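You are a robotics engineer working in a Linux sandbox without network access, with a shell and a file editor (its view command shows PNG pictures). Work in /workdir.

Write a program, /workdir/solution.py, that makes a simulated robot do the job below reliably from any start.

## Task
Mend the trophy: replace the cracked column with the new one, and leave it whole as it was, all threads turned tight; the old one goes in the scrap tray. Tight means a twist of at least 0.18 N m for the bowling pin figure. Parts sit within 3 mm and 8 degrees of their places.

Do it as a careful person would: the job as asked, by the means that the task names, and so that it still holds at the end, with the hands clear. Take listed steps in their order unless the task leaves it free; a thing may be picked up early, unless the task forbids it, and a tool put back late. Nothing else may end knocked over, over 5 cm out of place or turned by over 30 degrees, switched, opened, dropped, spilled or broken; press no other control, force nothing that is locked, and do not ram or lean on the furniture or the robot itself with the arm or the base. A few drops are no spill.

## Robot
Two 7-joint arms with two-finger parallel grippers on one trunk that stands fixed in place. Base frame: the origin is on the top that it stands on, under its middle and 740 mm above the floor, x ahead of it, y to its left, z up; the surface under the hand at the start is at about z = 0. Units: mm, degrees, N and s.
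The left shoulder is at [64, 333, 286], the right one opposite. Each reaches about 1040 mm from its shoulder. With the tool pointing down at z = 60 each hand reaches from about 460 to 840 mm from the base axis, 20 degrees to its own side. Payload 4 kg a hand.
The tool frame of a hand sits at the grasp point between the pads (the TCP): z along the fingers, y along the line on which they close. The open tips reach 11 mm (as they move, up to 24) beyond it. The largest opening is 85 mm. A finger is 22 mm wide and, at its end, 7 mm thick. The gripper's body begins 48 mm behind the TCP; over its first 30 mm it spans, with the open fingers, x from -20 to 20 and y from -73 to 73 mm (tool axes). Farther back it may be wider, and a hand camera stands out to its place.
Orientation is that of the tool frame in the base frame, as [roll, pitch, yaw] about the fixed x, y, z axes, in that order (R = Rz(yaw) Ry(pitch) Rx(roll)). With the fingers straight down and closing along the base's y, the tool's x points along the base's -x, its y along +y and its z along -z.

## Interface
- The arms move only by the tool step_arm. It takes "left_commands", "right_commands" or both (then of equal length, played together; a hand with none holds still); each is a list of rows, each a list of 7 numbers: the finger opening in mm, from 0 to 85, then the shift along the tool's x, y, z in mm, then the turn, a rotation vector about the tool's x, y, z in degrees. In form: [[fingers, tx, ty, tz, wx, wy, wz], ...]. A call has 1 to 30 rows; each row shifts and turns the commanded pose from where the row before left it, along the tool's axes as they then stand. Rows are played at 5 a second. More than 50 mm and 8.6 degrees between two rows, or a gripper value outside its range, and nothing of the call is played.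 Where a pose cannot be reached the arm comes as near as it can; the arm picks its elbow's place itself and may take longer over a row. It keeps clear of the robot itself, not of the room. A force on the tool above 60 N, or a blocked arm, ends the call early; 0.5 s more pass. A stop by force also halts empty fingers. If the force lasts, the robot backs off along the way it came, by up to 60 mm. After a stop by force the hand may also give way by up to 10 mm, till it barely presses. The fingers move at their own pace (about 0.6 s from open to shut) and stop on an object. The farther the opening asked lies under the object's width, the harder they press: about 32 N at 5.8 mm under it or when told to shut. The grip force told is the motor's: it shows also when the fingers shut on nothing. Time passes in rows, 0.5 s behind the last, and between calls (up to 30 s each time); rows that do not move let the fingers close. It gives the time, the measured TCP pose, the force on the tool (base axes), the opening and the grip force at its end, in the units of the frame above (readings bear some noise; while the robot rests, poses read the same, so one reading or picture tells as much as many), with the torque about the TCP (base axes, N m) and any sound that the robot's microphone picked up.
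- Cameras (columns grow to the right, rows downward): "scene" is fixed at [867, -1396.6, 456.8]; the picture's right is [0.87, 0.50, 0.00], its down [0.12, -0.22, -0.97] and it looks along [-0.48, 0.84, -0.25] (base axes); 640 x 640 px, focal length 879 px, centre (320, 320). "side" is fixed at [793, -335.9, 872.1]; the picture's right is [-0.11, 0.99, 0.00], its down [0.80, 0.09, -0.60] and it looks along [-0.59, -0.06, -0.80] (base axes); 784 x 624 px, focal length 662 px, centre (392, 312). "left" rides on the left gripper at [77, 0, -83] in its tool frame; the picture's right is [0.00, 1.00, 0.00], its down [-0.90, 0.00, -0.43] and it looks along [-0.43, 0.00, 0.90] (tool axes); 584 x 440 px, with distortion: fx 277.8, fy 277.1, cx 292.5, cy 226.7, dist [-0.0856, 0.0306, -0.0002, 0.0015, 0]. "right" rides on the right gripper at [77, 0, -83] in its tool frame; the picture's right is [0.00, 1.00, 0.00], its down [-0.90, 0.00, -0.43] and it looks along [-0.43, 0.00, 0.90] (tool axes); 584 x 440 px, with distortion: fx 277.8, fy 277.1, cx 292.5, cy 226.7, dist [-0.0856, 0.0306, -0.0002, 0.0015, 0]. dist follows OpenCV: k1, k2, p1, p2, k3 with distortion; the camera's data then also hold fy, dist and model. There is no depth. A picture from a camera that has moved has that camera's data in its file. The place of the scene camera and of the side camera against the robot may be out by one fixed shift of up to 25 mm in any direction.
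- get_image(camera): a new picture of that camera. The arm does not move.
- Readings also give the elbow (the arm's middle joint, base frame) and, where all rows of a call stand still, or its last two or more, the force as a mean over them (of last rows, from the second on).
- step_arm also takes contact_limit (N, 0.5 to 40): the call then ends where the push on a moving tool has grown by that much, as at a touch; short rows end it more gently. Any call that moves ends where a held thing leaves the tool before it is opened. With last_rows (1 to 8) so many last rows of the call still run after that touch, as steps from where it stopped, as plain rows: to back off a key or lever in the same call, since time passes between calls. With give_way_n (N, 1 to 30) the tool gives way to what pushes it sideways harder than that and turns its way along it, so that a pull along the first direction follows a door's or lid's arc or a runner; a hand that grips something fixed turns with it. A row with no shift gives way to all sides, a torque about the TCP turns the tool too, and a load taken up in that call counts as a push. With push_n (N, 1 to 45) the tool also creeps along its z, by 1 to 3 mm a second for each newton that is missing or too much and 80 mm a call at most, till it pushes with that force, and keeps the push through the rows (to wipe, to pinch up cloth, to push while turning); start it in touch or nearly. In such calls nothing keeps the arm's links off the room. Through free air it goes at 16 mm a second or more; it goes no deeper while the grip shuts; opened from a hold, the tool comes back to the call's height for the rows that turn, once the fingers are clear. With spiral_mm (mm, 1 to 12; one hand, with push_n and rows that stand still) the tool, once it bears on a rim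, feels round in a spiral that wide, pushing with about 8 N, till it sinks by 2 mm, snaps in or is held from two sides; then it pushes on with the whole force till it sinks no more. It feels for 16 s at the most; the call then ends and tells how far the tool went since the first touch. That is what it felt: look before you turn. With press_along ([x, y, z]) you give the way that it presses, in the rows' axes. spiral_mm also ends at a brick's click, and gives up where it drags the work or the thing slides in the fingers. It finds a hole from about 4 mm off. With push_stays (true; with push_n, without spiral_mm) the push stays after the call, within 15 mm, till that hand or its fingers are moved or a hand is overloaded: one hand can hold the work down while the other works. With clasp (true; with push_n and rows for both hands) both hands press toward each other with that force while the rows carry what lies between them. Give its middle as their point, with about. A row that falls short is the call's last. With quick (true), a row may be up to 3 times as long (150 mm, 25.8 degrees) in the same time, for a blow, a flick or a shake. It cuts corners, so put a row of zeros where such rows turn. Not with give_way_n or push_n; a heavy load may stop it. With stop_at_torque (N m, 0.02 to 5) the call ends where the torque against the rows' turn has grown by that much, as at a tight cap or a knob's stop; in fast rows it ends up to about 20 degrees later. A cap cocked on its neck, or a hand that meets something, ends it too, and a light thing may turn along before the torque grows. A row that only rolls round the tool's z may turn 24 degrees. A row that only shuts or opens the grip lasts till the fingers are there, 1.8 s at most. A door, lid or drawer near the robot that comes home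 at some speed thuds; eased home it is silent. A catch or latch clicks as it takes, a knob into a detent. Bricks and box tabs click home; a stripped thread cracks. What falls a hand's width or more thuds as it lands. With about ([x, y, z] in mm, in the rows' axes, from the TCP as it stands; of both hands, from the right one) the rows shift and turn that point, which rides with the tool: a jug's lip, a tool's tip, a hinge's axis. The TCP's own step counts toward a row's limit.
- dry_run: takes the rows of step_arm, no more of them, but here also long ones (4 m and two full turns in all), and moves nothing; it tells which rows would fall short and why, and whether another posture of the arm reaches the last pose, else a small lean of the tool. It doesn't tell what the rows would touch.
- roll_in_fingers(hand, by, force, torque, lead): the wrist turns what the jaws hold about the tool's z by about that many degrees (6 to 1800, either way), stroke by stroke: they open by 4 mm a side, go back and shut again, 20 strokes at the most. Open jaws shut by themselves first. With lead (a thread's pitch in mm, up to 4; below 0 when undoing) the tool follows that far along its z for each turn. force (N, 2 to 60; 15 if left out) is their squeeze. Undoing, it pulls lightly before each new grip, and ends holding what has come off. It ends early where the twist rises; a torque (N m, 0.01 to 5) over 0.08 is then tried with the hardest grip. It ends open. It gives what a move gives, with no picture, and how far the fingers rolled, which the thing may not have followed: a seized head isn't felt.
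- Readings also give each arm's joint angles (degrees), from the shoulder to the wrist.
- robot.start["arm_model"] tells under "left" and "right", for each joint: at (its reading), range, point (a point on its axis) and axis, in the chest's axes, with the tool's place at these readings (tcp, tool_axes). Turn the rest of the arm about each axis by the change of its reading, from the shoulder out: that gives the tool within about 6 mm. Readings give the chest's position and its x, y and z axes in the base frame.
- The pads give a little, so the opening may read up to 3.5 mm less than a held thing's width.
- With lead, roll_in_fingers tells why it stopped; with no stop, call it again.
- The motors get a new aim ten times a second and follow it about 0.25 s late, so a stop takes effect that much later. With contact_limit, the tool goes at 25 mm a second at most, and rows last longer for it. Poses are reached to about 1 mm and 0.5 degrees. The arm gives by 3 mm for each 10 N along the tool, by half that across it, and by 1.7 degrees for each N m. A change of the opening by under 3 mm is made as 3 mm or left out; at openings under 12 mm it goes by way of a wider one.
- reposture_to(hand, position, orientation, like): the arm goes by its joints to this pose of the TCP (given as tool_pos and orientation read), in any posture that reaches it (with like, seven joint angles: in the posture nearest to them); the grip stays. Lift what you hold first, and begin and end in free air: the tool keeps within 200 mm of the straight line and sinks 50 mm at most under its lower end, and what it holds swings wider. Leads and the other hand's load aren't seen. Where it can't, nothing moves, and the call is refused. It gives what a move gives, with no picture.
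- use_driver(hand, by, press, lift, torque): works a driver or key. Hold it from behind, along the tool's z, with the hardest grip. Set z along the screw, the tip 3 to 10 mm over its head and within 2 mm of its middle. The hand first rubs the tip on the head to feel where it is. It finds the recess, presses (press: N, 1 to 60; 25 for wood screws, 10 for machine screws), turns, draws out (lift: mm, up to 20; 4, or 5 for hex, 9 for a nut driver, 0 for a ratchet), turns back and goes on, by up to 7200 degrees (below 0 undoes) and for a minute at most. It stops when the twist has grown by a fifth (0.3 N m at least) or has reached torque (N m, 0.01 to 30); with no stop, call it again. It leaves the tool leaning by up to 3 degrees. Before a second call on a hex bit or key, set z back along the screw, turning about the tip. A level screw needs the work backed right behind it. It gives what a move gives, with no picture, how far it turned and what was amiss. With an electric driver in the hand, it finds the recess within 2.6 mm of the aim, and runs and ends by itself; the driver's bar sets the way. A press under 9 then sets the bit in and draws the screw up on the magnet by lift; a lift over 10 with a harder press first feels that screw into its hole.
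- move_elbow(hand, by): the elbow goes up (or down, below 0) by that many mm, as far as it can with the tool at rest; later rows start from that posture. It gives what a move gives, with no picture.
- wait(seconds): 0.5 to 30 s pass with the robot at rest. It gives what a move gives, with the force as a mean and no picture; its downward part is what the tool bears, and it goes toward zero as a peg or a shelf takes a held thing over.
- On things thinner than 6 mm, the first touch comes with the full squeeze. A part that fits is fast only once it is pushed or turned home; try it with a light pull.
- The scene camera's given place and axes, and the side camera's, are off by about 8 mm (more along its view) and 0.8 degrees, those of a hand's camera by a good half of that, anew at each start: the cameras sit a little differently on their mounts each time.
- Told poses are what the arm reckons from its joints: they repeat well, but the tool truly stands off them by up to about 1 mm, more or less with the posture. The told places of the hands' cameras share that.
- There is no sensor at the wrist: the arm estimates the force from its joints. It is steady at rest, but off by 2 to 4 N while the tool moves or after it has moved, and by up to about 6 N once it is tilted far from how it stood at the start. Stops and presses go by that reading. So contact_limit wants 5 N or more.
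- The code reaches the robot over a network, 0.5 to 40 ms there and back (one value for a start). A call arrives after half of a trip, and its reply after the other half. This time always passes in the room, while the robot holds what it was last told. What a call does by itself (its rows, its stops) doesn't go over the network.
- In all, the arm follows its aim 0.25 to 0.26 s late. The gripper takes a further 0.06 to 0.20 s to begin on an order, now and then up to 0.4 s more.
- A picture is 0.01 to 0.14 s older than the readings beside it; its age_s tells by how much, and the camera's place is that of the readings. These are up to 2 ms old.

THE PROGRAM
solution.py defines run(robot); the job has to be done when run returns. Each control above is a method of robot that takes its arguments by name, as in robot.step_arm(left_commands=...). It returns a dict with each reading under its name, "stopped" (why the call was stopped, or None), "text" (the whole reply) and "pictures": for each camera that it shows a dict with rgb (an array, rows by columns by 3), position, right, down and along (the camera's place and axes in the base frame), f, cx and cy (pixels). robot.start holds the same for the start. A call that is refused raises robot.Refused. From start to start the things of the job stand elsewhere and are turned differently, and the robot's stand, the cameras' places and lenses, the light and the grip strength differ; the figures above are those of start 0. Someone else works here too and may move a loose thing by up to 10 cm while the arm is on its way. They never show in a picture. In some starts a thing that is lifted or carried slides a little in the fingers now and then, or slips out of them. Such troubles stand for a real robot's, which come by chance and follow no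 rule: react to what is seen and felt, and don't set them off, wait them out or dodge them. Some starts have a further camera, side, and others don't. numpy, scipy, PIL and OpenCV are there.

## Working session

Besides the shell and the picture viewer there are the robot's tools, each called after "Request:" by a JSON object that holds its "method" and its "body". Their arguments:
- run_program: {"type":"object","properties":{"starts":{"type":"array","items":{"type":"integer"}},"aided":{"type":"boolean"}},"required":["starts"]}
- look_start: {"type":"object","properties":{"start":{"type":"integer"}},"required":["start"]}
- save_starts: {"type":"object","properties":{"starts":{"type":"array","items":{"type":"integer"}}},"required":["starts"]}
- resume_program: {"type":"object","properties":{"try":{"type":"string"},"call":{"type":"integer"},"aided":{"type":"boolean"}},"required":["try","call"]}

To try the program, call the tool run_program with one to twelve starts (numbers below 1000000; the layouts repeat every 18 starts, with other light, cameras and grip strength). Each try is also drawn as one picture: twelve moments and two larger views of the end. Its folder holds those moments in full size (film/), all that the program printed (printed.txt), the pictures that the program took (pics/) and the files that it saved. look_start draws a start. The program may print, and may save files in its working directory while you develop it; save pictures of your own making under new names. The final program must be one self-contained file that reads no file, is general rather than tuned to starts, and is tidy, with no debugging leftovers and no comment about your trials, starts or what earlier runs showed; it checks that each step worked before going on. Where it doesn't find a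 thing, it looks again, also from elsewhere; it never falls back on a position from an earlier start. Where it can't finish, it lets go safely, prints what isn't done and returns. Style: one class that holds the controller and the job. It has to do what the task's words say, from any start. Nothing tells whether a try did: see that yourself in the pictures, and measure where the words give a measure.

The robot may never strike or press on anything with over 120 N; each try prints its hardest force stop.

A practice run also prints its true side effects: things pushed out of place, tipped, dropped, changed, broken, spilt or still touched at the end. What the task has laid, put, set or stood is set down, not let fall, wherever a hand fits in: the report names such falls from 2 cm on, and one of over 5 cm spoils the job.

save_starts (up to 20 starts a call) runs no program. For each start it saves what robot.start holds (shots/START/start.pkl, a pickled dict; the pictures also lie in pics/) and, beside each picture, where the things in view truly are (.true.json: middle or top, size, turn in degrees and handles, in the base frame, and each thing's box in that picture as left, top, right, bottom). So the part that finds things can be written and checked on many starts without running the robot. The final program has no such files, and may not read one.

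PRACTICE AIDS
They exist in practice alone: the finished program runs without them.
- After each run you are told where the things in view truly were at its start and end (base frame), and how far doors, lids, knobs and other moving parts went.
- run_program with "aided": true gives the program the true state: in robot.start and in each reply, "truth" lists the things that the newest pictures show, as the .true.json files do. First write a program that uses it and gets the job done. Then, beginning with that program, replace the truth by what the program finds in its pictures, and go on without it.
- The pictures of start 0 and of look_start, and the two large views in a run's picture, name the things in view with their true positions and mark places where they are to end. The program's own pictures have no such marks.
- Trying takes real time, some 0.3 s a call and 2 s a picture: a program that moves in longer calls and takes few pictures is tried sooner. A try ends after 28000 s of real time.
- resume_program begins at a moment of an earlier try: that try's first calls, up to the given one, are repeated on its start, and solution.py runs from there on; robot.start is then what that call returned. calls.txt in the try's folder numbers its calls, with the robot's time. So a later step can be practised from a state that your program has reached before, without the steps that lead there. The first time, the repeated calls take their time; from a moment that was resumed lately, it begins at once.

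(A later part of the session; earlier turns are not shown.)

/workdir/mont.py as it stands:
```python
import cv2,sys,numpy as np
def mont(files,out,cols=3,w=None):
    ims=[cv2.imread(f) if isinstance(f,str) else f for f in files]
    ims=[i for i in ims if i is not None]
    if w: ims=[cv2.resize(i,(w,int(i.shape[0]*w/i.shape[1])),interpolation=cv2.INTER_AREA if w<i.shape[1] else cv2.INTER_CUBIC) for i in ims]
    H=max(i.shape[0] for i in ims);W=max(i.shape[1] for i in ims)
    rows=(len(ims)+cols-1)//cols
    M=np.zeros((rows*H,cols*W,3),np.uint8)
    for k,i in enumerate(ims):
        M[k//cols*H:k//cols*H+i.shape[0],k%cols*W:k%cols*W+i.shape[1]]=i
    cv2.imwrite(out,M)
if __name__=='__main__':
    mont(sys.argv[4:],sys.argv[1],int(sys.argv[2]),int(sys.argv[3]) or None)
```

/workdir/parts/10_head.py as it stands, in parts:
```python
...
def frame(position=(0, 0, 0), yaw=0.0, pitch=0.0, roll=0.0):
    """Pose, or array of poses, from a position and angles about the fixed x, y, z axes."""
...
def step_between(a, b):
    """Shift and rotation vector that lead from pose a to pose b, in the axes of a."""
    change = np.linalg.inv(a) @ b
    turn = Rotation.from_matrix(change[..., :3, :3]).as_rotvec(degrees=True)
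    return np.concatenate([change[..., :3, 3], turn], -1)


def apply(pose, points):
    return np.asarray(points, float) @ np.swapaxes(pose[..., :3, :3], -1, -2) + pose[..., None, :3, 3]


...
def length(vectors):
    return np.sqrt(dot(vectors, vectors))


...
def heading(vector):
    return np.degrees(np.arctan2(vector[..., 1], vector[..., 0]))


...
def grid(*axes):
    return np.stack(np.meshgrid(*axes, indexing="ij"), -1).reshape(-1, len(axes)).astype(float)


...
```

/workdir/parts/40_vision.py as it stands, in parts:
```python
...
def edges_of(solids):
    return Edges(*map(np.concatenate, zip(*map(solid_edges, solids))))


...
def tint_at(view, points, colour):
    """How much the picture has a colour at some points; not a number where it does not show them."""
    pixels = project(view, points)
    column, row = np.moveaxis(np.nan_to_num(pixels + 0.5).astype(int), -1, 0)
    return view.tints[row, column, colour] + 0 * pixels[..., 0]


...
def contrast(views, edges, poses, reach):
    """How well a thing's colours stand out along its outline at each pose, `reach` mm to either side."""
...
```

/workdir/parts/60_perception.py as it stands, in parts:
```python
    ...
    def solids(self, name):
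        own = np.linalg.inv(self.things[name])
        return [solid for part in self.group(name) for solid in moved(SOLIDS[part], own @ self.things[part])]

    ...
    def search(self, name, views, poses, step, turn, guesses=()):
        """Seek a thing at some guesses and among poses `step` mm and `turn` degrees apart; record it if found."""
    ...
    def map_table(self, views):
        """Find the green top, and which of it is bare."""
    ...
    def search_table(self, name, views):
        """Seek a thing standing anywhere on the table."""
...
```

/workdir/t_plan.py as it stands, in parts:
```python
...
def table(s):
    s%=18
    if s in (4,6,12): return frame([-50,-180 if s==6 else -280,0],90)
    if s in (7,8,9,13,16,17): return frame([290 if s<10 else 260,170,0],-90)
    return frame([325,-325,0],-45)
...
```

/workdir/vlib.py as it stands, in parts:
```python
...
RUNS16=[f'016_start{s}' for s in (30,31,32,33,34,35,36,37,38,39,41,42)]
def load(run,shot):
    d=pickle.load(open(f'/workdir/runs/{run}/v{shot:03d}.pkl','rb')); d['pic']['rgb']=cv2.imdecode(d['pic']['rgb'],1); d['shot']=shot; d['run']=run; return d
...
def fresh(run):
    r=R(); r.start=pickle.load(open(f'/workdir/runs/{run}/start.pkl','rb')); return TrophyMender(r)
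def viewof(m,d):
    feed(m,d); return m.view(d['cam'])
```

```bash
cd /workdir; cat parts/70_plan.py parts/80_job.py
```

```text
    # --------------------------------------------------------------------------------- planning

    def seat(self, name):
        return self.things["base"] @ frame([0, 0, SEATS[name]])

    @staticmethod
    def clearing_height(name, on_rod):
        """How far the hand must rise from a part's place before it may go sideways, with the part or without."""
        return max(ROD_TOP - SEATS[name] + 28 if on_rod else 0, 90 if name == "figure" else 65)

    def reach_merit(self, hand, name, places, grasp, where):
        """How well the hand can hold a part at each of some places, and rise from there."""
        skip = [name] + {"rod": ["base"] + self.stack, "tray": ["tray"]}.get(where, [])
        avoid = None if where == "spot" else MAST[:1]
        load = (name, np.linalg.inv(grasp))
        poses = places @ grasp
        least = np.where(abs(poses[:, 2, 1]) < 0.05, 22.0, -1.0)
        for height in np.array([0, 0.5, 1]) * self.clearing_height(name, where == "rod"):
            alive = least >= 0
            slack = self.slack(hand, shifted(poses[alive], height * UP), opening_for(name), load, skip, avoid)
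            least[alive] = np.minimum(least[alive], slack)
        return np.where(least < 0, -np.inf, least - abs(self.states_of(hand, poses)[:, 3]) / 40)

    def holds(self, name, places, where):
        """For each hand and tilt, the best way to hold a part at one of some places."""
        tilts = [0] if name == "figure" and lean(places[0]) < 10 else range(-40, 41, 10)
        holds = []
        for hand in HANDS:
            for tilt in tilts:
                merits = self.reach_merit(hand, name, places, upright_grasp(name, tilt), where)
                if merits.max() > -np.inf:
                    turn = heading(places[0, :3, :3].T @ places[merits.argmax(), :3, 0])
                    grasp = frame(yaw=turn) @ upright_grasp(name, tilt)
                    bonus = 25 * grips_deep(name, tilt) + 3 * (hand == self.working) - abs(tilt) / 4 - max(tilt, 0) / 8
                    holds.append(Hold(hand, grasp, merits.max() + bonus))
        if not holds:
            raise RuntimeError(f"no hand can hold the {name} ({where})")
        return sorted(holds, key=lambda hold: -hold.merit)

    def picks(self, name):
        return self.holds(name, self.things[name] @ symmetries(name), self.where(name))

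    def end_places(self, name, target):
        """The places that will do for a part on the rod or in the tray, and what speaks against each."""
        if target == "rod":
            places = self.seat(name) @ symmetries(name)
            return places, 8.0 * (np.arange(len(places)) > 0)
        spots = frame(grid([0, -25, 25], [0, -15, 15], [TRAY_FLOOR]))
        places = (self.things["tray"] @ spots[:, None] @ symmetries(name)).reshape(-1, 4, 4)
        return places, length(places[:, :2, 3] - self.things["tray"][:2, 3]) / 5

    def free_spots(self, name):
        """Bare places on the table for a part, the best first, and what speaks against each."""
        bare = (self.table.from_things > 35) & ~(self.table.points % 20).any(1)
        spots, from_edge = self.table.points[bare], self.table.from_edge[bare]
        probes = np.c_[spots + 20 * UP, np.zeros(len(spots))][:, None]
        room = np.minimum(self.room(probes, skip=[name]), gap_between(probes, self.fixtures))
        cost = length(spots - self.things[name][:3, 3] * [1, 1, 0]) / 18
        cost += np.maximum(105 - room, 0) / 3 + np.maximum(170 - from_edge, 0) / 7
        order = [index for index in np.argsort(cost) if room[index] > 55 and from_edge[index] > 60]
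        return spots[order], cost[order]

    def plan_move(self, name, target, picks):
        """Choose the hold and the end place for taking a part to "rod", "tray" or "aside".

        Where no hold reaches both ends, the plan ends at a spot from which another can go on.
        """
        options, onward_holds = [], []

        def consider(hold, places, where, costs):
            merits = hold.merit - costs + self.reach_merit(hold.hand, name, places, hold.grasp, where)
            if merits.max() > -np.inf:
                options.append((merits.max(), Plan(hold.hand, hold.grasp, places[merits.argmax()], where)))

        if target != "aside":
            places, costs = self.end_places(name, target)
            for hold in picks:
                consider(hold, places, target, costs)
            onward_holds = [] if options else self.holds(name, places, target)[:3]
        spots, spot_costs = self.free_spots(name)
        for first in range(0, len(spots), 80):
            if options:
                break
            places = frame(spots[first:first + 80, None], np.arange(0, 360, 30)).reshape(-1, 4, 4)
            onward = [hold.merit + self.reach_merit(hold.hand, name, places, hold.grasp, "aside") for hold in onward_holds]
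            onward = np.reshape(onward, (len(onward), -1, 12)).max((0, 2)) if onward else 0
            for hold in picks[:3]:
                consider(hold, places, "spot", np.repeat(spot_costs[first:first + 80] - onward, 12))
        if not options:
            raise RuntimeError(f"there is no place to set the {name} down")
        return max(options, key=lambda option: option[0])[1]

    def screwing_range(self):
        """The hand that can turn the figure farthest in a stroke, and its lowest and highest spin there."""
        chosen = (-np.inf,)
        spins = np.arange(-SPIN_LIMIT + 5, SPIN_LIMIT, 5.0)
        for hand in HANDS:
            state = self.states_of(hand, self.seat("figure") @ upright_grasp("figure", 0))
            states = np.array([[[*state[:2], state[2] + rise, spin, 0] for spin in spins] for rise in (0, 45)])
            slack = self.slack(hand, self.poses_of(hand, states), 45, None, ["base"] + self.stack, MAST[:1]).min(0)
            for run in np.split(np.arange(len(spins)), np.flatnonzero(np.diff(slack > 2)) + 1):
                merit = spins[run[-1]] - spins[run[0]] + 3 * min(np.median(slack[run]), 25)
                if slack[run[0]] > 2 and len(run) > 8 and merit > chosen[0]:
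                    chosen = (merit, hand, spins[run[0]], spins[run[-1]])
        if len(chosen) == 1:
            raise RuntimeError("no hand can turn the figure")
        return chosen[1:]

    # ------------------------------------------------------------------------- taking and placing

    def where(self, name):
        if name in self.stack:
            return "rod"
        inside = abs(np.linalg.inv(self.things["tray"]) @ self.things[name][:, 3])[:2] < [70, 60]
        return "tray" if inside.all() else "aside"

    def rise(self, hand, height, **limits):
        return self.slide(hand, shifted(self.aim[hand], height * UP), **limits)

    def reach_for(self, hand, name, grasp):
        """Bring the open hand round a part, by sight."""
        expected = self.things[name]
        height = self.clearing_height(name, name in self.stack)
        self.set_fingers(hand, opening_for(name))
        self.travel(hand, shifted(expected @ grasp, height * UP))
        self.check_place(hand, name, expected)
        self.settle(hand, shifted(self.things[name] @ grasp, height * UP))
        try:
            if self.slide(hand, self.things[name] @ grasp, contact_limit=TOUCH + 2):
                raise Setback(f"the {hand} hand touched something on its way down to the {name}")
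            self.check_place(hand, name, expected)
        except Setback:
            self.rise(hand, height)
            raise
        self.settle(hand, self.things[name] @ grasp)

    def check_place(self, hand, name, expected):
        """Look at a thing, and see that it still is about where the plan has it."""
        if not self.look(hand, name):
            self.lost.add(name)
            raise Setback(f"the {name} is not where it was")
        step = step_between(expected, self.things[name])
        if length(step[:3]) > 12 or length(step[3:]) > 10:
            raise Setback(f"the {name} has been moved")

    def lift(self, hand, name, grasp):
        """Lift the gripped part clear; where it holds fast, go back and return False."""
        start, height = self.aim[hand], self.clearing_height(name, name in self.stack)
        self.load[hand] = (name, np.linalg.inv(grasp))
        if self.rise(hand, 8, pace=1.6, contact_limit=TOUCH) or self.rise(hand, height - 8, contact_limit=TOUCH + 2):
            self.slide(hand, start, contact_limit=TOUCH + 2)
            del self.load[hand]
            return False
        if name in self.stack:
            self.stack.remove(name)
        return True

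    def take(self, hand, name, grasp):
        self.reach_for(hand, name, grasp)
        self.set_fingers(hand, 0)
        if not (self.grips(hand, name) and self.lift(hand, name, grasp)):
            self.let_go(hand, name)
            raise Setback(f"the {name} did not come up")

    def let_go(self, hand, name):
        self.set_fingers(hand, opening_for(name))
        self.rise(hand, self.clearing_height(name, name in self.stack))

    def holding(self, hand, place):
        """The tool's pose that brings its load to a place."""
        return place @ np.linalg.inv(self.load[hand][1])

    def lower(self, hand, goal):
        """Go down to a pose and gently a little beyond; returns how far above it the hand stays."""
        if self.tool(hand)[2, 3] < goal[2, 3] + 7 or not self.slide(hand, shifted(goal, 4 * UP), contact_limit=TOUCH + 2):
            self.slide(hand, shifted(goal, -5 * UP), pace=1.2, contact_limit=TOUCH)
        return self.tool(hand)[2, 3] - goal[2, 3]

    def thread_on(self, hand, place):
        """Let the load down the rod, feeling for the hole wherever it bears; returns how high it stays."""
        seat = place[2, 3]
        goal = self.holding(hand, place)
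        for level in [level for level in (ROD_TOP, ROD_SHOULDER) if level > seat] + [seat]:
            passed = 2.5 if level == seat else -3.3
            for tries in range(4):
                step = shifted(goal, (level - seat) * UP)
                if self.tool(hand)[2, 3] - step[2, 3] < min(passed, 0) or self.lower(hand, step) < passed:
                    break
                if tries == 3:
                    return self.tool(hand)[2, 3] - goal[2, 3]
                self.play(hand, [[0] * 7] * 2, push_n=8, spiral_mm=3 + tries, press_along=(-goal[2, :3]).tolist())
                self.aim[hand] = self.tool(hand)
                goal = shifted(goal, (self.tool(hand)[:3, 3] - goal[:3, 3]) * [1, 1, 0])
        return self.tool(hand)[2, 3] - goal[2, 3]

    def put(self, name, plan):
        """Carry the load to its place, set it down there and let go."""
        hand, anchor = plan.hand, {"rod": "base", "tray": "tray"}.get(plan.where)
        height = self.clearing_height(name, plan.where == "rod")
        place = plan.place
        self.travel(hand, shifted(self.holding(hand, place), height * UP))
        self.look_at_load(hand)
        if anchor:
            expected = self.things[anchor]
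            self.check_place(hand, anchor, expected)
            place = self.things[anchor] @ np.linalg.inv(expected) @ place
        self.settle(hand, shifted(self.holding(hand, place), height * UP))
        if plan.where == "rod":
            place = shifted(place, THREAD_TURNS * THREAD_PITCH * (name == "figure") * UP)
        short = self.thread_on(hand, place) if plan.where == "rod" else self.lower(hand, self.holding(hand, place))
        if short > 3:
            self.slide(hand, shifted(self.holding(hand, place), height * UP))
            raise Setback(f"something keeps the {name} {short:.0f} mm above its place")
        del self.load[hand]
        self.things[name] = place
        if plan.where == "rod":
            self.stack.append(name)
        self.let_go(hand, name)
        self.check_place(hand, name, place)

    def move(self, name, target):
        """Take a part to "rod", "tray" or "aside", making good what goes wrong on the way."""
        for _ in range(12):
            try:
                self.find_lost()
                if self.load:
                    (hand, (_, pose)), = self.load.items()
                    plan = self.plan_move(name, target, [Hold(hand, np.linalg.inv(pose), 0)])
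                    self.begin_with(hand, (plan.place @ plan.grasp)[None])
                elif self.where(name) == target and lean(self.things[name]) < 10:
                    return
                else:
                    plan = self.plan_move(name, target, self.picks(name))
                    self.begin_with(plan.hand, np.array([self.things[name], plan.place]) @ plan.grasp)
                    self.take(plan.hand, name, plan.grasp)
                self.put(name, plan)
            except Setback as setback:
                print(f"Trying again: {setback}.")
                if not self.load:
                    self.lost.add(name)
        raise RuntimeError(f"the {name} could not be taken to its place")

    def begin_with(self, hand, poses):
        """Get a hand ready to work at some poses."""
        self.working = hand
        self.make_way(hand, poses)
        self.calibrate(hand)

    # ----------------------------------------------------------------------------------- screwing

    def over_figure(self, hand, spin, turns_out):
        """The pose for turning the figure when it stands so many turns off its seat."""
        state = self.states_of(hand, self.seat("figure") @ upright_grasp("figure", 0))
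        return self.poses_of(hand, [*state[:2], state[2] + THREAD_PITCH * turns_out, spin, 0])

    def roll(self, hand, turn, pace, lead=0.0, press=0.0):
        """Turn the hand left about its own axis, rising by `lead` mm a turn, after sinking by `press` mm."""
        count = int(abs(turn) / pace) + 1
        rows = [[self.opening[hand], 0, 0, -lead * turn / 360 / count, 0, 0, -turn / count]] * count
        if self.play(hand, [[self.opening[hand], 0, 0, press, 0, 0, 0]] * bool(press) + rows):
            raise Setback(f"the {hand} hand was stopped in its turn")

    def regrip(self, hand, spin, turns_out):
        """Wind the open hand back, centre it on the figure by sight and grip."""
        self.roll(hand, spin - self.state(hand)[3], 12)
        self.check_place(hand, "base", self.things["base"])
        self.settle(hand, self.over_figure(hand, spin, turns_out))
        self.set_fingers(hand, 0)
        if not self.grips(hand, "figure"):
            raise Setback("the figure is not between the fingers")

    def begin_screwing(self, hand, spin, turns_out):
        pose = self.over_figure(hand, spin, turns_out)
        self.begin_with(hand, pose[None])
        self.reach_for(hand, "figure", np.linalg.inv(self.things["figure"]) @ pose)

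    def stroke(self, hand, spin, turn, turns_out, pace=12):
        """Grip the figure at a spin and turn it, pressing down a little so that the base stays put."""
        self.regrip(hand, spin, turns_out)
        self.roll(hand, turn, pace, THREAD_PITCH, PRESS)

    def unscrew(self):
        """Turn the figure off its thread and lift it."""
        hand, low, high = self.screwing_range()
        self.begin_screwing(hand, low, 0)
        self.stroke(hand, low, 24, 0, pace=4)
        for turns in np.arange(24, 3 * 360 * THREAD_TURNS, high - low) / 360:
            self.set_fingers(hand, opening_for("figure"))
            self.stroke(hand, low, high - low, min(turns, THREAD_TURNS))
            if turns + (high - low) / 360 > THREAD_TURNS + 0.2 and self.lift(hand, "figure", upright_grasp("figure", 0)):
                return
        raise RuntimeError("the figure does not come off its thread")

    def screw(self):
        """Turn the figure down its thread in long strokes, and then tight."""
        hand, low, high = self.screwing_range()
        self.begin_screwing(hand, high, THREAD_TURNS)
        free_turns = THREAD_TURNS - 0.1
        count = int(360 * free_turns / (high - low)) + 1
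        for done in np.arange(count) / count * free_turns:
            self.stroke(hand, high, -360 * free_turns / count, THREAD_TURNS - done)
            self.set_fingers(hand, opening_for("figure"))
        self.things["figure"] = self.seat("figure")
        self.tighten(hand, (low + high) / 2)
        self.let_go(hand, "figure")

    def tighten(self, hand, spin):
        """Go on in short strokes until the twist, felt as the fingers let go, is surely tight."""
        twists = []
        for count in range(1, 80):
            self.stroke(hand, spin, -13, 0, pace=4)
            held = self.sense(hand, "moment")[2]
            self.set_fingers(hand, opening_for("figure"))
            twists.append(held - self.sense(hand, "moment")[2])
            if any(np.mean(twists[-last:]) - TWIST_DOUBT / np.sqrt(last) > TIGHT for last in range(2, count + 1)):
                print("twists", np.round(twists, 2).tolist())
                return
        raise RuntimeError("the figure does not get tight")

    # ------------------------------------------------------------------------------------ the job

    def mend(self):
        self.survey()
        self.unscrew()
        for name in ("figure", "riser", "tier"):
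            self.move(name, "aside")
        self.move("cracked column", "tray")
        for name in ("new column", "tier", "riser", "figure"):
            self.move(name, "rod")
        self.screw()
```

```bash
cd /workdir; cat dev/common.py dev/truthlib.py dev/truth.py; echo ------; cat vlib.py; echo -----; cat t6.py; cat vs.py; ls runs
```

```text
import sys, pickle, time, os, traceback, copy
np.set_printoptions(precision=1, suppress=True, linewidth=200)
NAMES = {'trophy base': 'base', 'column': 'new column', 'marble tier': 'tier', 'trophy riser': 'riser', 'bowling pin figure': 'figure',
         'cracked column': 'cracked column', 'trophy leaflet': 'leaflet', 'scrap tray': 'tray', 'column ring': 'ring'}


def say(*a):
    print(*a, flush=True); print(*a, file=sys.__stdout__, flush=True)


class Logged(TrophyMender):
    @classmethod
    def resumed(cls, robot, run, shot):
        first = pickle.load(open(f'/workdir/runs/{run}/start.pkl', 'rb'))
        now = robot.wait(seconds=0.5)
        robot.start = {**first, **now}
        self = cls(robot)
        d = pickle.load(open(f'/workdir/runs/{run}/v{shot:03d}.pkl', 'rb'))
        self.things, self.stack, self.load, self.opening, self.truth = d['things'], d['stack'], d['load'], d['opening'], d['known']
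        for key, value in (d.get('more') or {}).items(): setattr(self, key, value)
        self.calibrated = set(HANDS)
        return self

    def __init__(self, robot):
        sys.stdout = open('log.txt', 'w')
        self.count, self.truth, self.raw, self.t0, self.shots = 0, {}, {}, time.time(), 0
        super().__init__(robot)
        self.note(robot.start)
        pickle.dump({k: v for k, v in robot.start.items()}, open('start.pkl', 'wb'))

    def note(self, reply):
        self.seen = []
        for t in reply.get('truth') or []:
            if t['name'] in NAMES:
                name = NAMES[t['name']]
                if 'centre' in t:
                    self.truth[name] = frame([*t['centre'][:2], t['foot_top_z'][0]], t['yaw']); self.raw[name] = t; self.seen.append(name)
                elif name == 'tray':
                    self.truth[name] = frame([*t['top'][:2], 0], t['yaw']); self.seen.append(name)

    def call(self, control, **arguments):
        reply = super().call(control, **arguments)
        self.count += 1
        self.note(reply)
        hand = arguments.get('hand') or next((h for h in HANDS if f'{h}_commands' in arguments), None)
        rows = arguments.get(f'{hand}_commands')
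        line = f'  #{self.count} {control[:6]} {(hand or arguments.get("camera") or "-")[:1]} n{len(rows) if rows else 0} ' + ' '.join(f'{k}={v}' for k, v in arguments.items() if 'commands' not in k and k not in ('hand', 'camera'))
        if control == 'dry_run':
            if 'fall short' in reply['text']:
                print(line, reply['text'][:400].replace('\n', ' | '), flush=True)
        elif hand and 'clock' in reply:
            off = length(posture(self.shoulder[hand], self.tool(hand))[1] - self.sense(hand, 'elbow'))
            extra = {k: v for k, v in reply.items() if not k.startswith(('left_', 'right_', 'chest')) and k not in ('text', 'pictures', 'truth', 'clock') and v is not None and 'joints allow' not in k}
            print(line, f't{reply["clock"]:.0f}/{time.time() - self.t0:.0f}', self.sense(hand, 'tool_pos'), 'st', self.state(hand)[3:], 'F', self.sense(hand, 'wrist_force'), 'Mz', self.sense(hand, 'moment')[2],
                  'gap', self.sense(hand, 'finger_gap'), self.sense(hand, 'grip_force'), f'elb {off:.0f}', extra or '', flush=True)
        elif control == 'get_image':
            cam = arguments['camera']; pic = dict(reply['pictures'][cam]); pic['rgb'] = cv2.imencode('.png', pic['rgb'])[1]
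            self.shots += 1
            pickle.dump(dict(pic=pic, cam=cam, call=self.count, read={k: v for k, v in self.reading.items() if k not in ('pictures', 'arm_model', 'truth')}, truth=reply.get('truth'),
                             known=dict(self.truth), things=dict(self.things), stack=list(self.stack), load=dict(self.load), opening=dict(self.opening),
                             mount=copy.deepcopy(getattr(self, 'mount', None)), where=[f.name for f in traceback.extract_stack()[-6:-1]]), open(f'v{self.shots:03d}.pkl', 'wb'))
            print(line, f'v{self.shots:03d}', flush=True)
        return reply
class Truth(Logged):
    def snap(self, hand):
        self.call('get_image', camera=hand)

    def survey(self):
        for hand in sorted(HANDS, key=lambda hand: abs(self.tool(hand)[1, 3])):
            post = self.states_of(hand, frame([260, 0.42 * self.shoulder[hand][1], 470], roll=180))
            post[3] = np.clip(self.state(hand)[3], -120, 120)
            self.travel(hand, self.poses_of(hand, post))
            self.untwist(hand)
        for hand in HANDS:
            post = self.state(hand); post[4] = 0
            for spin in np.sign(post[3]) * np.array([120, 0, -120]):
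                post[3] = spin
                if self.miss(hand, self.poses_of(hand, post)) > 6: self.travel(hand, self.poses_of(hand, post))
                self.snap(hand)
        self.things = {k: v for k, v in self.truth.items() if k != 'ring'}
        self.things.setdefault('leaflet', frame([-190, -200, 0], 90))
        self.calibrated = set()
        yaw = heading(self.things['leaflet'][:3, 0])
        T = frame([-50, -230, 0], 90) if yaw > 0 else frame([280, 170, 0], -90) if self.things['base'][1, 3] > 50 else frame([325, -325, 0], -45)
        self.wall = (-T[:3, 1], -T[:3, 1] @ T[:3, 3] - 390)
        cells = grid(np.arange(-600, 601, 25), np.arange(-350, 351, 25), [0])
        self.cells = apply(T, cells), 370 - abs(cells[:, 1])
        print({k: (v[:3, 3], round(heading(v[:3, 0]))) for k, v in self.things.items()})

    def bare_table(self):
        return self.cells

    def calibrate(self, hand):
        if hand in self.calibrated: return
        self.calibrated.add(hand)
        state = self.states_of(hand, frame(self.things['base'][:3, 3], roll=180))
        views = np.array([[*state[:2], z, spin, 0] for z, spin in ((340, -110), (340, 0), (340, 110))])
        if self.state(hand)[3] > 0: views = views[::-1]
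        self.make_way(hand, self.poses_of(hand, views))
        for pose in self.poses_of(hand, views):
            if self.slack(hand, pose[None])[0] > 3:
                self.travel(hand, pose); self.snap(hand)

    def update(self, name):
        new = self.truth[name].copy()
        old = self.things[name]
        if length(new[:3, 3] - old[:3, 3]) > 8: print('MOVED', name, old[:3, 3], new[:3, 3])
        if name in PARTS:
            yaw = heading(old[:3, 0]) + (wrap(heading(new[:3, 0]) - heading(old[:3, 0]), 90) if name == 'tier' else 0)
            new = frame(new[:3, 3], yaw)
            if self.raw[name]['tilt'] > 10: print('LYING', self.raw[name]); [self.snap(c) for c in ('scene', 'left', 'right')]; raise SystemExit
        for part in self.stack * (name == 'base'):
            self.things[part] = new @ np.linalg.inv(old) @ self.things[part]
        self.things[name] = new

    def look(self, hand, name):
        self.snap(hand)
        if name in self.stack:
            print('   stack', name, self.raw[name]['centre'], self.raw[name]['tilt'], self.raw[name]['yaw'], 'base', self.raw['base']['centre'], self.raw['base']['yaw'])
            name = 'base'
        if name not in self.seen: print('not in view', name); return False
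        self.update(name)
        return True

    def look_at_load(self, hand):
        self.snap(hand)
        name, pose = self.load[hand]
        t = self.raw[name]
        expected = apply(self.tool(hand) @ pose, [[0, 0, PARTS[name][1] / 2]])[0]
        print('   in hand', name, name in self.seen, 'off', t['centre'] - expected, 'tilt', t['tilt'])
        if name in self.seen and length(t['centre'] - expected) > 1.6:
            self.load[hand] = (name, np.linalg.inv(self.tool(hand)) @ shifted(self.tool(hand) @ pose, t['centre'] - expected))

    def find_lost(self):
        while self.lost:
            name = self.lost.pop()
            for cam in ('scene', 'left', 'right'): self.snap(cam)
            print('LOST', name, self.raw.get(name))
            if name not in self.stack: self.update(name)

    def plan_move(self, name, target, picks):
        plan = super().plan_move(name, target, picks)
        print('PLAN', name, target, plan.hand, round(float(self.states_of(plan.hand, plan.place @ plan.grasp)[4])), plan.where, plan.place[:3, 3], flush=True)
        return plan


#include truthlib
def run(robot):
    m = Truth(robot)
    try:
        m.mend()
    except (Exception, SystemExit) as e:
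        print(traceback.format_exc()); say('GAVE UP', e)
    m.snap('scene')
    for t in m.raw.values(): print(t['name'], t['centre'], t['yaw'], t['tilt'], flush=True)
------
from off import *
import os
RUNS16=[f'016_start{s}' for s in (30,31,32,33,34,35,36,37,38,39,41,42)]
def load(run,shot):
    d=pickle.load(open(f'/workdir/runs/{run}/v{shot:03d}.pkl','rb')); d['pic']['rgb']=cv2.imdecode(d['pic']['rgb'],1); d['shot']=shot; d['run']=run; return d
def shots(run): return sorted(int(f[-7:-4]) for f in glob.glob(f'/workdir/runs/{run}/v*.pkl'))
def rawview(d):
    p=d['pic']; pose=np.eye(4); pose[:3]=np.c_[p['right'],p['down'],p['along'],p['position']]
    return View(pose,(p['f'],p.get('fy',p['f']),p['cx'],p['cy'],*p.get('dist',[0]*5)),p['rgb'].astype(np.float32),tints_of(p['rgb'].astype(np.float32)),robot_balls(d))
NAMES = {'trophy base': 'base', 'column': 'new column', 'marble tier': 'tier', 'trophy riser': 'riser', 'bowling pin figure': 'figure',
         'cracked column': 'cracked column', 'trophy leaflet': 'leaflet', 'scrap tray': 'tray'}
def truth(d):
    out={}
    for t in d['truth'] or []:
        if t['name'] in NAMES and 'centre' in t:
            n=NAMES[t['name']]; z=t['centre'][2]-PARTS[n][1]/2 if n in PARTS else 0
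            if n in PARTS and not any(n==v[0] for v in d['load'].values()):
                for zz in (0,4,42,117,133,161):
                    if abs(z-zz)<0.7: z=zz
            out[n]=frame([*t['centre'][:2],z],t['yaw'])
    return out

_starts={}
def mender(d):
    if d['run'] not in _starts: _starts[d['run']]=pickle.load(open(f"/workdir/runs/{d['run']}/start.pkl",'rb'))
    r=R(); r.start={**_starts[d['run']],**d['read']}; m=TrophyMender(r); m.things,m.stack,m.load,m.opening=dict(d['things']),list(d['stack']),dict(d['load']),d['opening']; m.lost=set()
    return m
def robot_balls(d):
    m=mender(d); hand=d['cam']
    if hand not in HANDS: return MAST
    fingers=carried(m.tool(hand),hand_balls(float(m.sense(hand,'finger_gap')))[len(HAND_BODY):])
    return np.vstack([MAST,fingers,m.balls_now(m.other(hand))]+[pedestal_balls(m.shoulder[h]) for h in HANDS])
def draw(view,solids,pose,screens,k=4,box=None,im=None):
    e=edges_of(solids); _,index,pts,outw,size,border=outline(view,e,pose[None],True)
    px=project(view,pts); ok=np.isfinite(px[:,0]); hid=hidden(view,pts,screens+moved(solids,pose)); ok&=~hid
    if box is None:
        c=(px[ok].min(0)+px[ok].max(0))/2 if ok.any() else np.array([292,220]); h=max((px[ok].max(0)-px[ok].min(0)).max()/2+10,30) if ok.any() else 200
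        k=300/h; box=c-h
    A=np.array([[k,0,-k*box[0]],[0,k,-k*box[1]]]); im=cv2.warpAffine(view.rgb[...,::-1].astype(np.uint8),A,(600,600),flags=cv2.INTER_CUBIC)
    for p,b in zip(px[ok],border[ok]): cv2.circle(im,tuple(((p-box)*k*16).astype(int)),18,(255,0,255) if b else (255,255,0),-1,cv2.LINE_AA,4)
    return im
def sheet(ims,cols,out='/tmp/a.png',w=None):
    ims=list(ims)
    while len(ims)%cols: ims.append(0*ims[0])
    im=np.vstack([np.hstack(ims[i:i+cols]) for i in range(0,len(ims),cols)])
    if w: im=cv2.resize(im,None,fx=w/im.shape[1],fy=w/im.shape[1],interpolation=cv2.INTER_AREA)
    cv2.imwrite(out,im)
def group(T,stack):
    base=T['base']; return SOLIDS['base']+[s for n in stack for s in moved(SOLIDS[n],frame([0,0,SEATS[n]],heading(T[n][:3,0])-heading(base[:3,0]) if n in T else 0))]
def tintim(v):
    return np.clip(v.tints@np.array([[255,255,255],[0,200,255],[255,60,0],[0,0,255],[0,140,0]],np.float32),0,255).astype(np.uint8)

def feed(m,d):
    m.reading={**m.robot.start,**d['read']}; m.opening=d['opening']
    m.robot.get_image=lambda camera: {'pictures':{camera:d['pic']}}
def fresh(run):
    r=R(); r.start=pickle.load(open(f'/workdir/runs/{run}/start.pkl','rb')); return TrophyMender(r)
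def viewof(m,d):
    feed(m,d); return m.view(d['cam'])
-----
from vlib import *
runs=RUNS16+['014_start22','014_start25','014_start27','014_start19','015_start26','015_start28','015_start29']
if len(sys.argv)>1: runs=runs[int(sys.argv[1])::2]
for run in runs:
    m=fresh(run); ds=[load(run,s) for s in range(1,7)]; t=time.time()
    vs=[viewof(m,d) for d in ds]; m.map_table(vs); K=load(run,9)['known']
    line=run[-2:]
    for n in ('tray','base','leaflet','new column'):
        ok=m.search_table(n,vs)
        e=step_between(K[n],m.things[n]) if n in K else np.zeros(6)
        dbg=sorted(m.debug,key=lambda x:-x[0]-x[1]); other=[x for x in dbg if length(step_between(x[2],dbg[0][2])[:3])>25 or abs(wrap(step_between(x[2],dbg[0][2])[5],180))>30][:1]
        line+=f" | {n[:4]} {int(ok)} "+' '.join(f'{x[0]:.2f}/{x[1]:.2f}' for x in dbg[:1]+other)+f" e{length(e[:2]):.0f} {wrap(heading(m.things[n][:3,0])-heading(K[n][:3,0]),{'tray':180,'base':90}.get(n,360)) if n in K and 'col' not in n else 0:.0f}"
    m.find_wall(); w=m.wall
    print(line, '| wall',round(heading(w[0]),1),round(w[1]),f'{time.time()-t:.0f}s',flush=True)
"""python3 vs.py out cols width run:shot[,shot..] ...   montage of logged views"""
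import sys,pickle,cv2,numpy as np
from mont import mont
ims=[]
for a in sys.argv[4:]:
    run,shots=a.split(':')
    for s in shots.split(','):
        d=pickle.load(open(f'runs/{run}/v{int(s):03d}.pkl','rb')); im=cv2.imdecode(d['pic']['rgb'],1)[...,::-1].copy()
        cv2.putText(im,f'{run[-7:]}:{s}',(4,16),0,0.55,(0,255,255),2); ims.append(im)
mont(ims,sys.argv[1],int(sys.argv[2]),int(sys.argv[3]) or None)
002_start0
004_start6
005_start6
006_start6
007_start6
008_start6
009_start6
010_start10
010_start2
010_start6
010_start7
011_start15
012_start15
013_start15
014_start19
014_start22
014_start25
014_start27
015_start20
015_start21
015_start23
015_start24
015_start26
015_start27
015_start28
015_start29
016_start30
016_start31
016_start32
016_start33
016_start34
016_start35
016_start36
016_start37
016_start38
016_start39
016_start41
016_start42
017_start31
```

```bash
cd /workdir; cat off.py; python3 vs.py /tmp/a.png 3 1500 016_start30:1,2,3,4,5,6
```

```text
"""Offline access to the program with a pickled state."""
import sys, pickle, json, glob, time, numpy as np
np.set_printoptions(precision=1, suppress=True, linewidth=180)
exec(''.join(open(f).read() for f in sorted(glob.glob('/workdir/parts/*.py'))))
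class R: pass
def state(run, shot):
    r=R(); r.start=pickle.load(open(f'/workdir/runs/{run}/start.pkl','rb')); d=pickle.load(open(f'/workdir/runs/{run}/v{shot:03d}.pkl','rb'))
    r.start={**r.start,**d['read']}; m=TrophyMender(r)
    m.things,m.stack,m.load,m.opening=d['things'],d['stack'],d['load'],d['opening']
    return m,d
def stand(m):
    yaw = heading(m.things['leaflet'][:3, 0])
    T = frame([-50, -230, 0], 90) if yaw > 0 else frame([280, 170, 0], -90) if m.things['base'][1, 3] > 50 else frame([325, -325, 0], -45)
    m.wall = (-T[:3, 1], -T[:3, 1] @ T[:3, 3] - 390)
```

View /tmp/a.png

```text
read_image /tmp/a.png failed: ret.returncode=1, ret.stderr=b'convert: the picture is 4500x2260 pixels; each side may be at most 4096\n'
```

```bash
cd /workdir; cat mont.py; python3 vs.py /tmp/a.png 3 560 016_start30:1,2,3,4,5,6
```

```text
import cv2,sys,numpy as np
def mont(files,out,cols=3,w=None):
    ims=[cv2.imread(f) if isinstance(f,str) else f for f in files]
    ims=[i for i in ims if i is not None]
    if w: ims=[cv2.resize(i,(w,int(i.shape[0]*w/i.shape[1])),interpolation=cv2.INTER_AREA if w<i.shape[1] else cv2.INTER_CUBIC) for i in ims]
    H=max(i.shape[0] for i in ims);W=max(i.shape[1] for i in ims)
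    rows=(len(ims)+cols-1)//cols
    M=np.zeros((rows*H,cols*W,3),np.uint8)
    for k,i in enumerate(ims):
        M[k//cols*H:k//cols*H+i.shape[0],k%cols*W:k%cols*W+i.shape[1]]=i
    cv2.imwrite(out,M)
if __name__=='__main__':
    mont(sys.argv[4:],sys.argv[1],int(sys.argv[2]),int(sys.argv[3]) or None)
```

View /tmp/a.png

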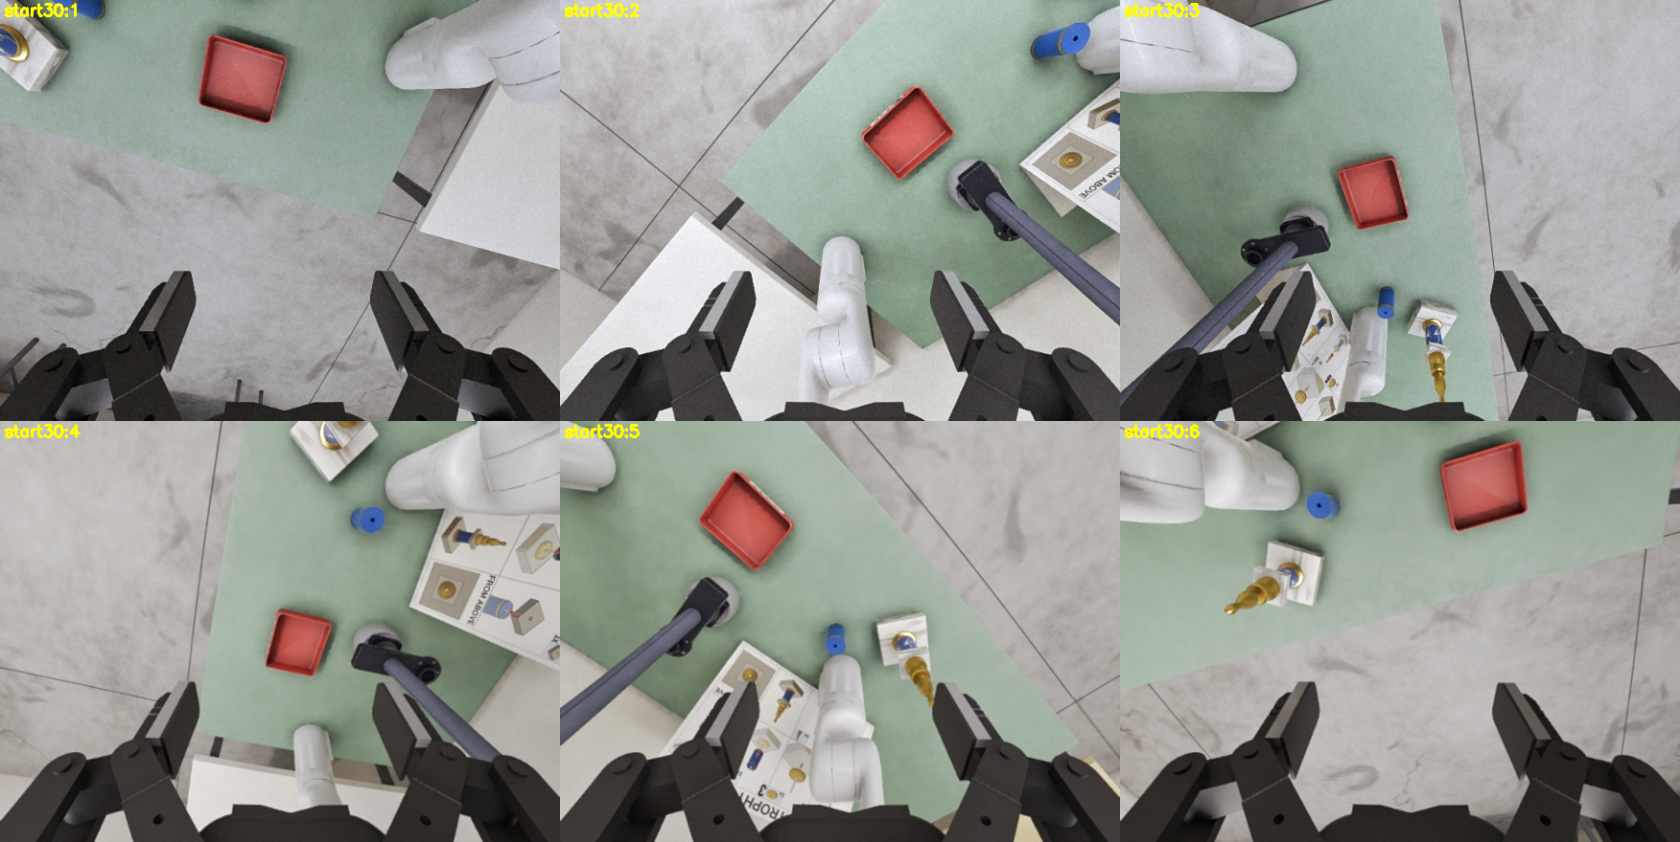

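```bash
cd /workdir; cat > t8.py <<'EOF'
from vlib import *
run='016_start30'
m=fresh(run); ds=[load(run,s) for s in range(1,7)]
vs=[viewof(m,d) for d in ds]; m.map_table(vs); K=load(run,9)['known']
print({k:(v[:3,3],heading(v[:3,0])) for k,v in K.items()})
L=K['leaflet']; print(length(m.table.points-L[:3,3]).min())
print(cv2.minAreaRect(m.table.points[:,:2].astype(np.float32)))
for n in ('tray','base'): m.search_table(n,vs)
sol=m.solids('leaflet'); e=edges_of(sol)
for r in (28,14,7): print(r,contrast(vs,e,L[None],r))
print(m.search('leaflet',vs,L[None],40,12,[L]),m.debug[0][:2])
im=np.zeros((281,281,3),np.uint8)
for p,f in zip(m.table.points,m.table.from_things): im[int(140-p[0]/10),int(140-p[1]/10)]=(0,200,0) if f>0 else (200,0,0)
for p in apply(L,grid(np.arange(-210,211,10),[-96,96],[0])): im[int(140-p[0]/10),int(140-p[1]/10)]=(255,255,255)
cv2.imwrite('/tmp/a.png',cv2.resize(im,None,fx=3,fy=3,interpolation=0))
EOF
OMP_NUM_THREADS=1 timeout 200 python3 t8.py
```

```text
{'base': (array([ 226., -362.,    0.]), np.float64(57.0)), 'ring': (array([ 226., -362.,   34.]), np.float64(57.0)), 'new column': (array([ 128., -246.,    0.]), np.float64(-18.0)), 'tier': (array([ 226., -362.,  117.]), np.float64(57.0)), 'riser': (array([ 226., -362.,  133.]), np.float64(57.0)), 'figure': (array([ 226., -362.,  161.]), np.float64(57.0)), 'cracked column': (array([ 226., -362.,   42.]), np.float64(57.0)), 'tray': (array([180.,  40.,   0.]), np.float64(89.99999999999999)), 'leaflet': (array([-120., -321.,    0.]), np.float64(95.0))}
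1.0
((0.0, -315.0), (1430.0, 760.0), 90.0)
28 [0.3]
14 [0.3]
7 [0.3]
True (np.float64(0.8089941172683671), np.float64(0.3017869693623201))
```

View /tmp/a.png

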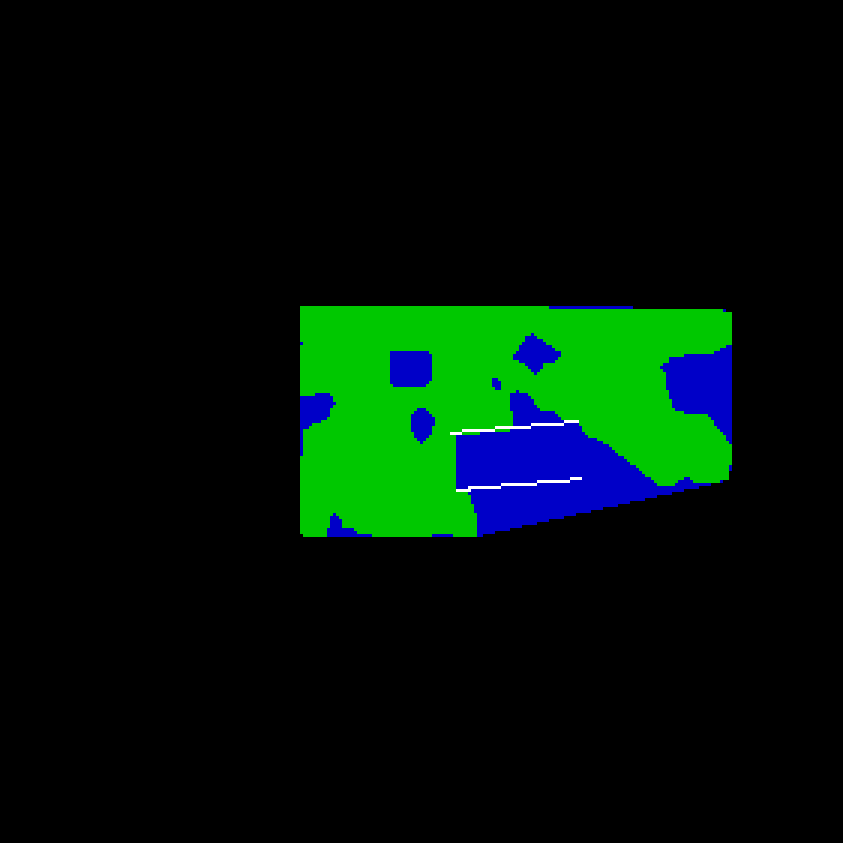

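```bash
cd /workdir; cat > t8.py <<'EOF'
from vlib import *
runs=RUNS16+['014_start22','014_start25','014_start27','014_start19','015_start26','015_start28','015_start29']
for run in runs[int(sys.argv[1])::2]:
    m=fresh(run); ds=[load(run,s) for s in range(1,7)]
    vs=[viewof(m,d) for d in ds]; m.map_table(vs); K=load(run,9)['known']
    if 'leaflet' not in K: continue
    L=K['leaflet']
    solids=m.solids('leaflet'); edges=edges_of(solids)
    step,turn,period=40,12,360
    points = m.table.points[~(m.table.points % step).any(1)]
    poses = frame(points[:, None], np.arange(0, period, turn)).reshape(-1, 4, 4)
    middles = np.array([apply(solid.pose, [[0, 0, np.mean(solid.profile, 0)[1]]])[0] for solid in solids])
    points, colours = apply(poses, middles), [solid.colour for solid in solids]
    hints = np.array([tint_at(view, points, colours) - tint_at(view, points, GREEN) for view in vs])
    hints = np.nansum(hints, (0, 2)) / (np.isfinite(hints).sum((0, 2)) + 1)
    s=step_between(L,poses); near=np.argsort(length(s[:,:3])+3*abs(s[:,5]))[:3]
    rank=np.argsort(np.argsort(-hints))
    t=time.time()
    sc=contrast(vs,edges,poses,28); r2=np.argsort(np.argsort(-sc))
    print(run,len(poses),2_000_000 // len(edges.point),'hint rank',rank[near],hints[near].round(2).tolist(),'contrast rank',r2[near],sc[near].round(2).tolist(),round(sc.max(),2),f'{time.time()-t:.0f}s')
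EOF
(OMP_NUM_THREADS=1 timeout 500 python3 t8.py 0 > /tmp/o0 & OMP_NUM_THREADS=1 timeout 500 python3 t8.py 1 > /tmp/o1; wait); cat /tmp/o0 /tmp/o1
```

```text
016_start30 19140 5882 hint rank [468 469 467] [0.86, 0.86, 0.86] contrast rank [ 8 27 19] [0.24, 0.19, 0.21] 0.26 7s
016_start32 21840 5882 hint rank [ 274 1390  977] [0.91, 0.82, 0.86] contrast rank [ 0 23  1] [0.48, 0.22, 0.38] 0.48 8s
016_start34 21210 5882 hint rank [1654 1665  129] [0.82, 0.82, 0.91] contrast rank [0 1 5] [0.35, 0.33, 0.27] 0.35 8s
016_start36 20940 5882 hint rank [255 342 305] [0.91, 0.91, 0.91] contrast rank [0 2 1] [0.51, 0.4, 0.44] 0.51 8s
016_start38 21630 5882 hint rank [292 321 258] [0.91, 0.91, 0.91] contrast rank [0 1 2] [0.51, 0.46, 0.41] 0.51 8s
016_start41 21660 5882 hint rank [1368  935  489] [0.74, 0.84, 0.89] contrast rank [1 0 3] [0.38, 0.48, 0.35] 0.48 8s
014_start22 20610 5882 hint rank [2829 2880 3816] [0.62, 0.62, 0.5] contrast rank [ 8 28 25] [0.23, 0.18, 0.19] 0.28 8s
014_start27 20550 5882 hint rank [1465 1466 1505] [0.82, 0.82, 0.82] contrast rank [0 3 5] [0.36, 0.3, 0.26] 0.36 8s
015_start26 20460 5882 hint rank [ 215 1477  214] [0.91, 0.73, 0.91] contrast rank [ 0  8 44] [0.39, 0.25, 0.19] 0.39 8s
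015_start29 22050 5882 hint rank [195 149 192] [0.92, 0.92, 0.92] contrast rank [1 0 2] [0.47, 0.48, 0.41] 0.48 8s
016_start31 19350 5882 hint rank [1418 1452 1533] [0.82, 0.82, 0.81] contrast rank [  0   1 150] [0.42, 0.35, 0.14] 0.42 7s
016_start33 21240 5882 hint rank [255 333 406] [0.91, 0.91, 0.91] contrast rank [ 0  2 33] [0.46, 0.35, 0.21] 0.46 8s
016_start35 20160 5882 hint rank [1399   44 1651] [0.82, 0.91, 0.78] contrast rank [0 2 6] [0.35, 0.28, 0.23] 0.35 7s
016_start37 21390 5882 hint rank [ 255 1604 1197] [0.91, 0.75, 0.82] contrast rank [  1   0 306] [0.42, 0.44, 0.13] 0.44 8s
016_start39 19470 5882 hint rank [  15  329 1610] [0.92, 0.91, 0.63] contrast rank [0 2 3] [0.47, 0.39, 0.39] 0.47 8s
014_start25 20370 5882 hint rank [1900  136 1814] [0.8, 0.91, 0.82] contrast rank [2 0 1] [0.36, 0.37, 0.37] 0.37 7s
014_start19 20550 5882 hint rank [ 297 1058 1343] [0.91, 0.82, 0.73] contrast rank [ 0  1 69] [0.42, 0.42, 0.19] 0.42 7s
015_start28 22020 5882 hint rank [280 784 572] [0.91, 0.89, 0.89] contrast rank [ 0 28  3] [0.5, 0.23, 0.33] 0.5 8s
```

```bash
cd /workdir; cat > t8.py <<'EOF'
from vlib import *
runs=['016_start30','014_start22','016_start31','014_start25','016_start34','016_start35','016_start41','014_start27']
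for run in runs[int(sys.argv[1])::2]:
    m=fresh(run); ds=[load(run,s) for s in range(1,7)]
    vs=[viewof(m,d) for d in ds]; m.map_table(vs); K=load(run,9)['known']
    L=K['leaflet']
    solids=m.solids('leaflet'); edges=edges_of(solids)
    step,turn,period=40,12,360
    points = m.table.points[~(m.table.points % step).any(1)]
    poses = frame(points[:, None], np.arange(0, period, turn)).reshape(-1, 4, 4)
    t=time.time()
    inner=[];colours=[]
    for s in solids:
        top=np.max(s.profile,0); low=np.min(s.profile,0)[1]
        p=np.c_[SQUARE*s.section.max(0)*top[0]*0.65, low+(top[1]-low)*np.array([0.2,0.8,0.8,0.2])[[0,1,3,2]]]
        p=np.c_[np.vstack([SQUARE,SQUARE])*s.section.max(0)*top[0]*0.65, low+(top[1]-low)*np.repeat([0.2,0.8],4)][[0,2,4,6]] if s is solids[0] else p
        inner.append(apply(s.pose,p)); colours+= [s.colour]*4
    inner=np.vstack(inner)
    points=apply(poses,inner)
    green=np.max([np.nan_to_num(tint_at(v,points,GREEN)) for v in vs],0).mean(-1)
    own=np.array([tint_at(v,points,colours) for v in vs]); own=np.nansum(own,(0,2))/(np.isfinite(own).sum((0,2))+1)
    hints=own-2*green
    t1=time.time()-t
    s=step_between(L,poses); near=np.argsort(length(s[:,:3])+3*abs(s[:,5]))[:3]
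    rank=np.argsort(np.argsort(-hints))
    sc=contrast(vs,edges,poses,28); r2=np.argsort(np.argsort(-(sc-0.5*green)))
    print(run,len(poses),'hint rank',rank[near],hints[near].round(2).tolist(),'contrast rank',r2[near],sc[near].round(2).tolist(),round(sc.max(),2),f'{t1:.1f}s')
    for i in np.argsort(-sc)[:10]: print('    ',poses[i,:3,3],round(heading(poses[i,:3,0])),round(sc[i],2),round(green[i],2),round(own[i],2)) if run[-2:] in ('30','22') else 0
EOF
(OMP_NUM_THREADS=1 timeout 500 python3 t8.py 0 > /tmp/o0 & OMP_NUM_THREADS=1 timeout 500 python3 t8.py 1 > /tmp/o1; wait); cat /tmp/o0 /tmp/o1
```

```text
016_start30 19140 hint rank [356 165 164] [0.69, 0.77, 0.77] contrast rank [3 8 7] [0.24, 0.19, 0.21] 0.26 0.1s
     [-120. -400.    0.] 180 0.26 0.2 0.68
     [ -80. -280.    0.] 132 0.25 0.0 0.8
     [-120. -360.    0.] 168 0.25 0.06 0.7
     [ -80. -440.    0.] 60 0.24 0.0 0.89
     [ -40. -480.    0.] 72 0.24 0.25 0.76
     [ -80. -280.    0.] 120 0.24 0.0 0.9
     [  80. -400.    0.] 180 0.24 0.25 0.6
     [ -40. -480.    0.] 84 0.24 0.25 0.77
     [-120. -320.    0.] 96 0.24 0.0 0.69
     [-120. -280.    0.] 144 0.23 0.13 0.82
016_start31 19350 hint rank [330 151 451] [0.65, 0.87, 0.58] contrast rank [  0   1 107] [0.42, 0.35, 0.14] 0.42 0.1s
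016_start34 21210 hint rank [ 834 2164  519] [0.64, 0.22, 0.82] contrast rank [ 1 14  3] [0.35, 0.33, 0.27] 0.35 0.1s
016_start41 21660 hint rank [115 720 423] [0.64, 0.26, 0.41] contrast rank [1 0 4] [0.38, 0.48, 0.35] 0.48 0.1s
014_start22 20610 hint rank [1909 2012  162] [0.5, 0.49, 0.85] contrast rank [14 41  7] [0.23, 0.18, 0.19] 0.28 0.2s
     [  40. -400.    0.] -168 0.28 0.12 0.79
     [  40. -400.    0.] 180 0.28 0.25 0.63
     [-120. -360.    0.] 168 0.25 0.0 0.8
     [-200. -280.    0.] 96 0.24 0.0 0.78
     [  40. -360.    0.] 168 0.23 0.38 0.55
     [  40. -360.    0.] 180 0.23 0.14 0.78
     [-120. -400.    0.] 180 0.23 0.12 0.78
     [-200. -240.    0.] 96 0.23 0.0 0.86
     [-160. -280.    0.] 108 0.23 0.12 0.75
     [-120. -320.    0.] 156 0.22 0.0 0.9
014_start25 20370 hint rank [177  33 208] [0.88, 0.94, 0.87] contrast rank [2 0 1] [0.36, 0.37, 0.37] 0.37 0.1s
016_start35 20160 hint rank [537 661 424] [0.73, 0.66, 0.78] contrast rank [0 6 3] [0.35, 0.28, 0.23] 0.35 0.1s
014_start27 20550 hint rank [  8 206 668] [0.94, 0.82, 0.58] contrast rank [0 3 7] [0.36, 0.3, 0.26] 0.36 0.1s
```

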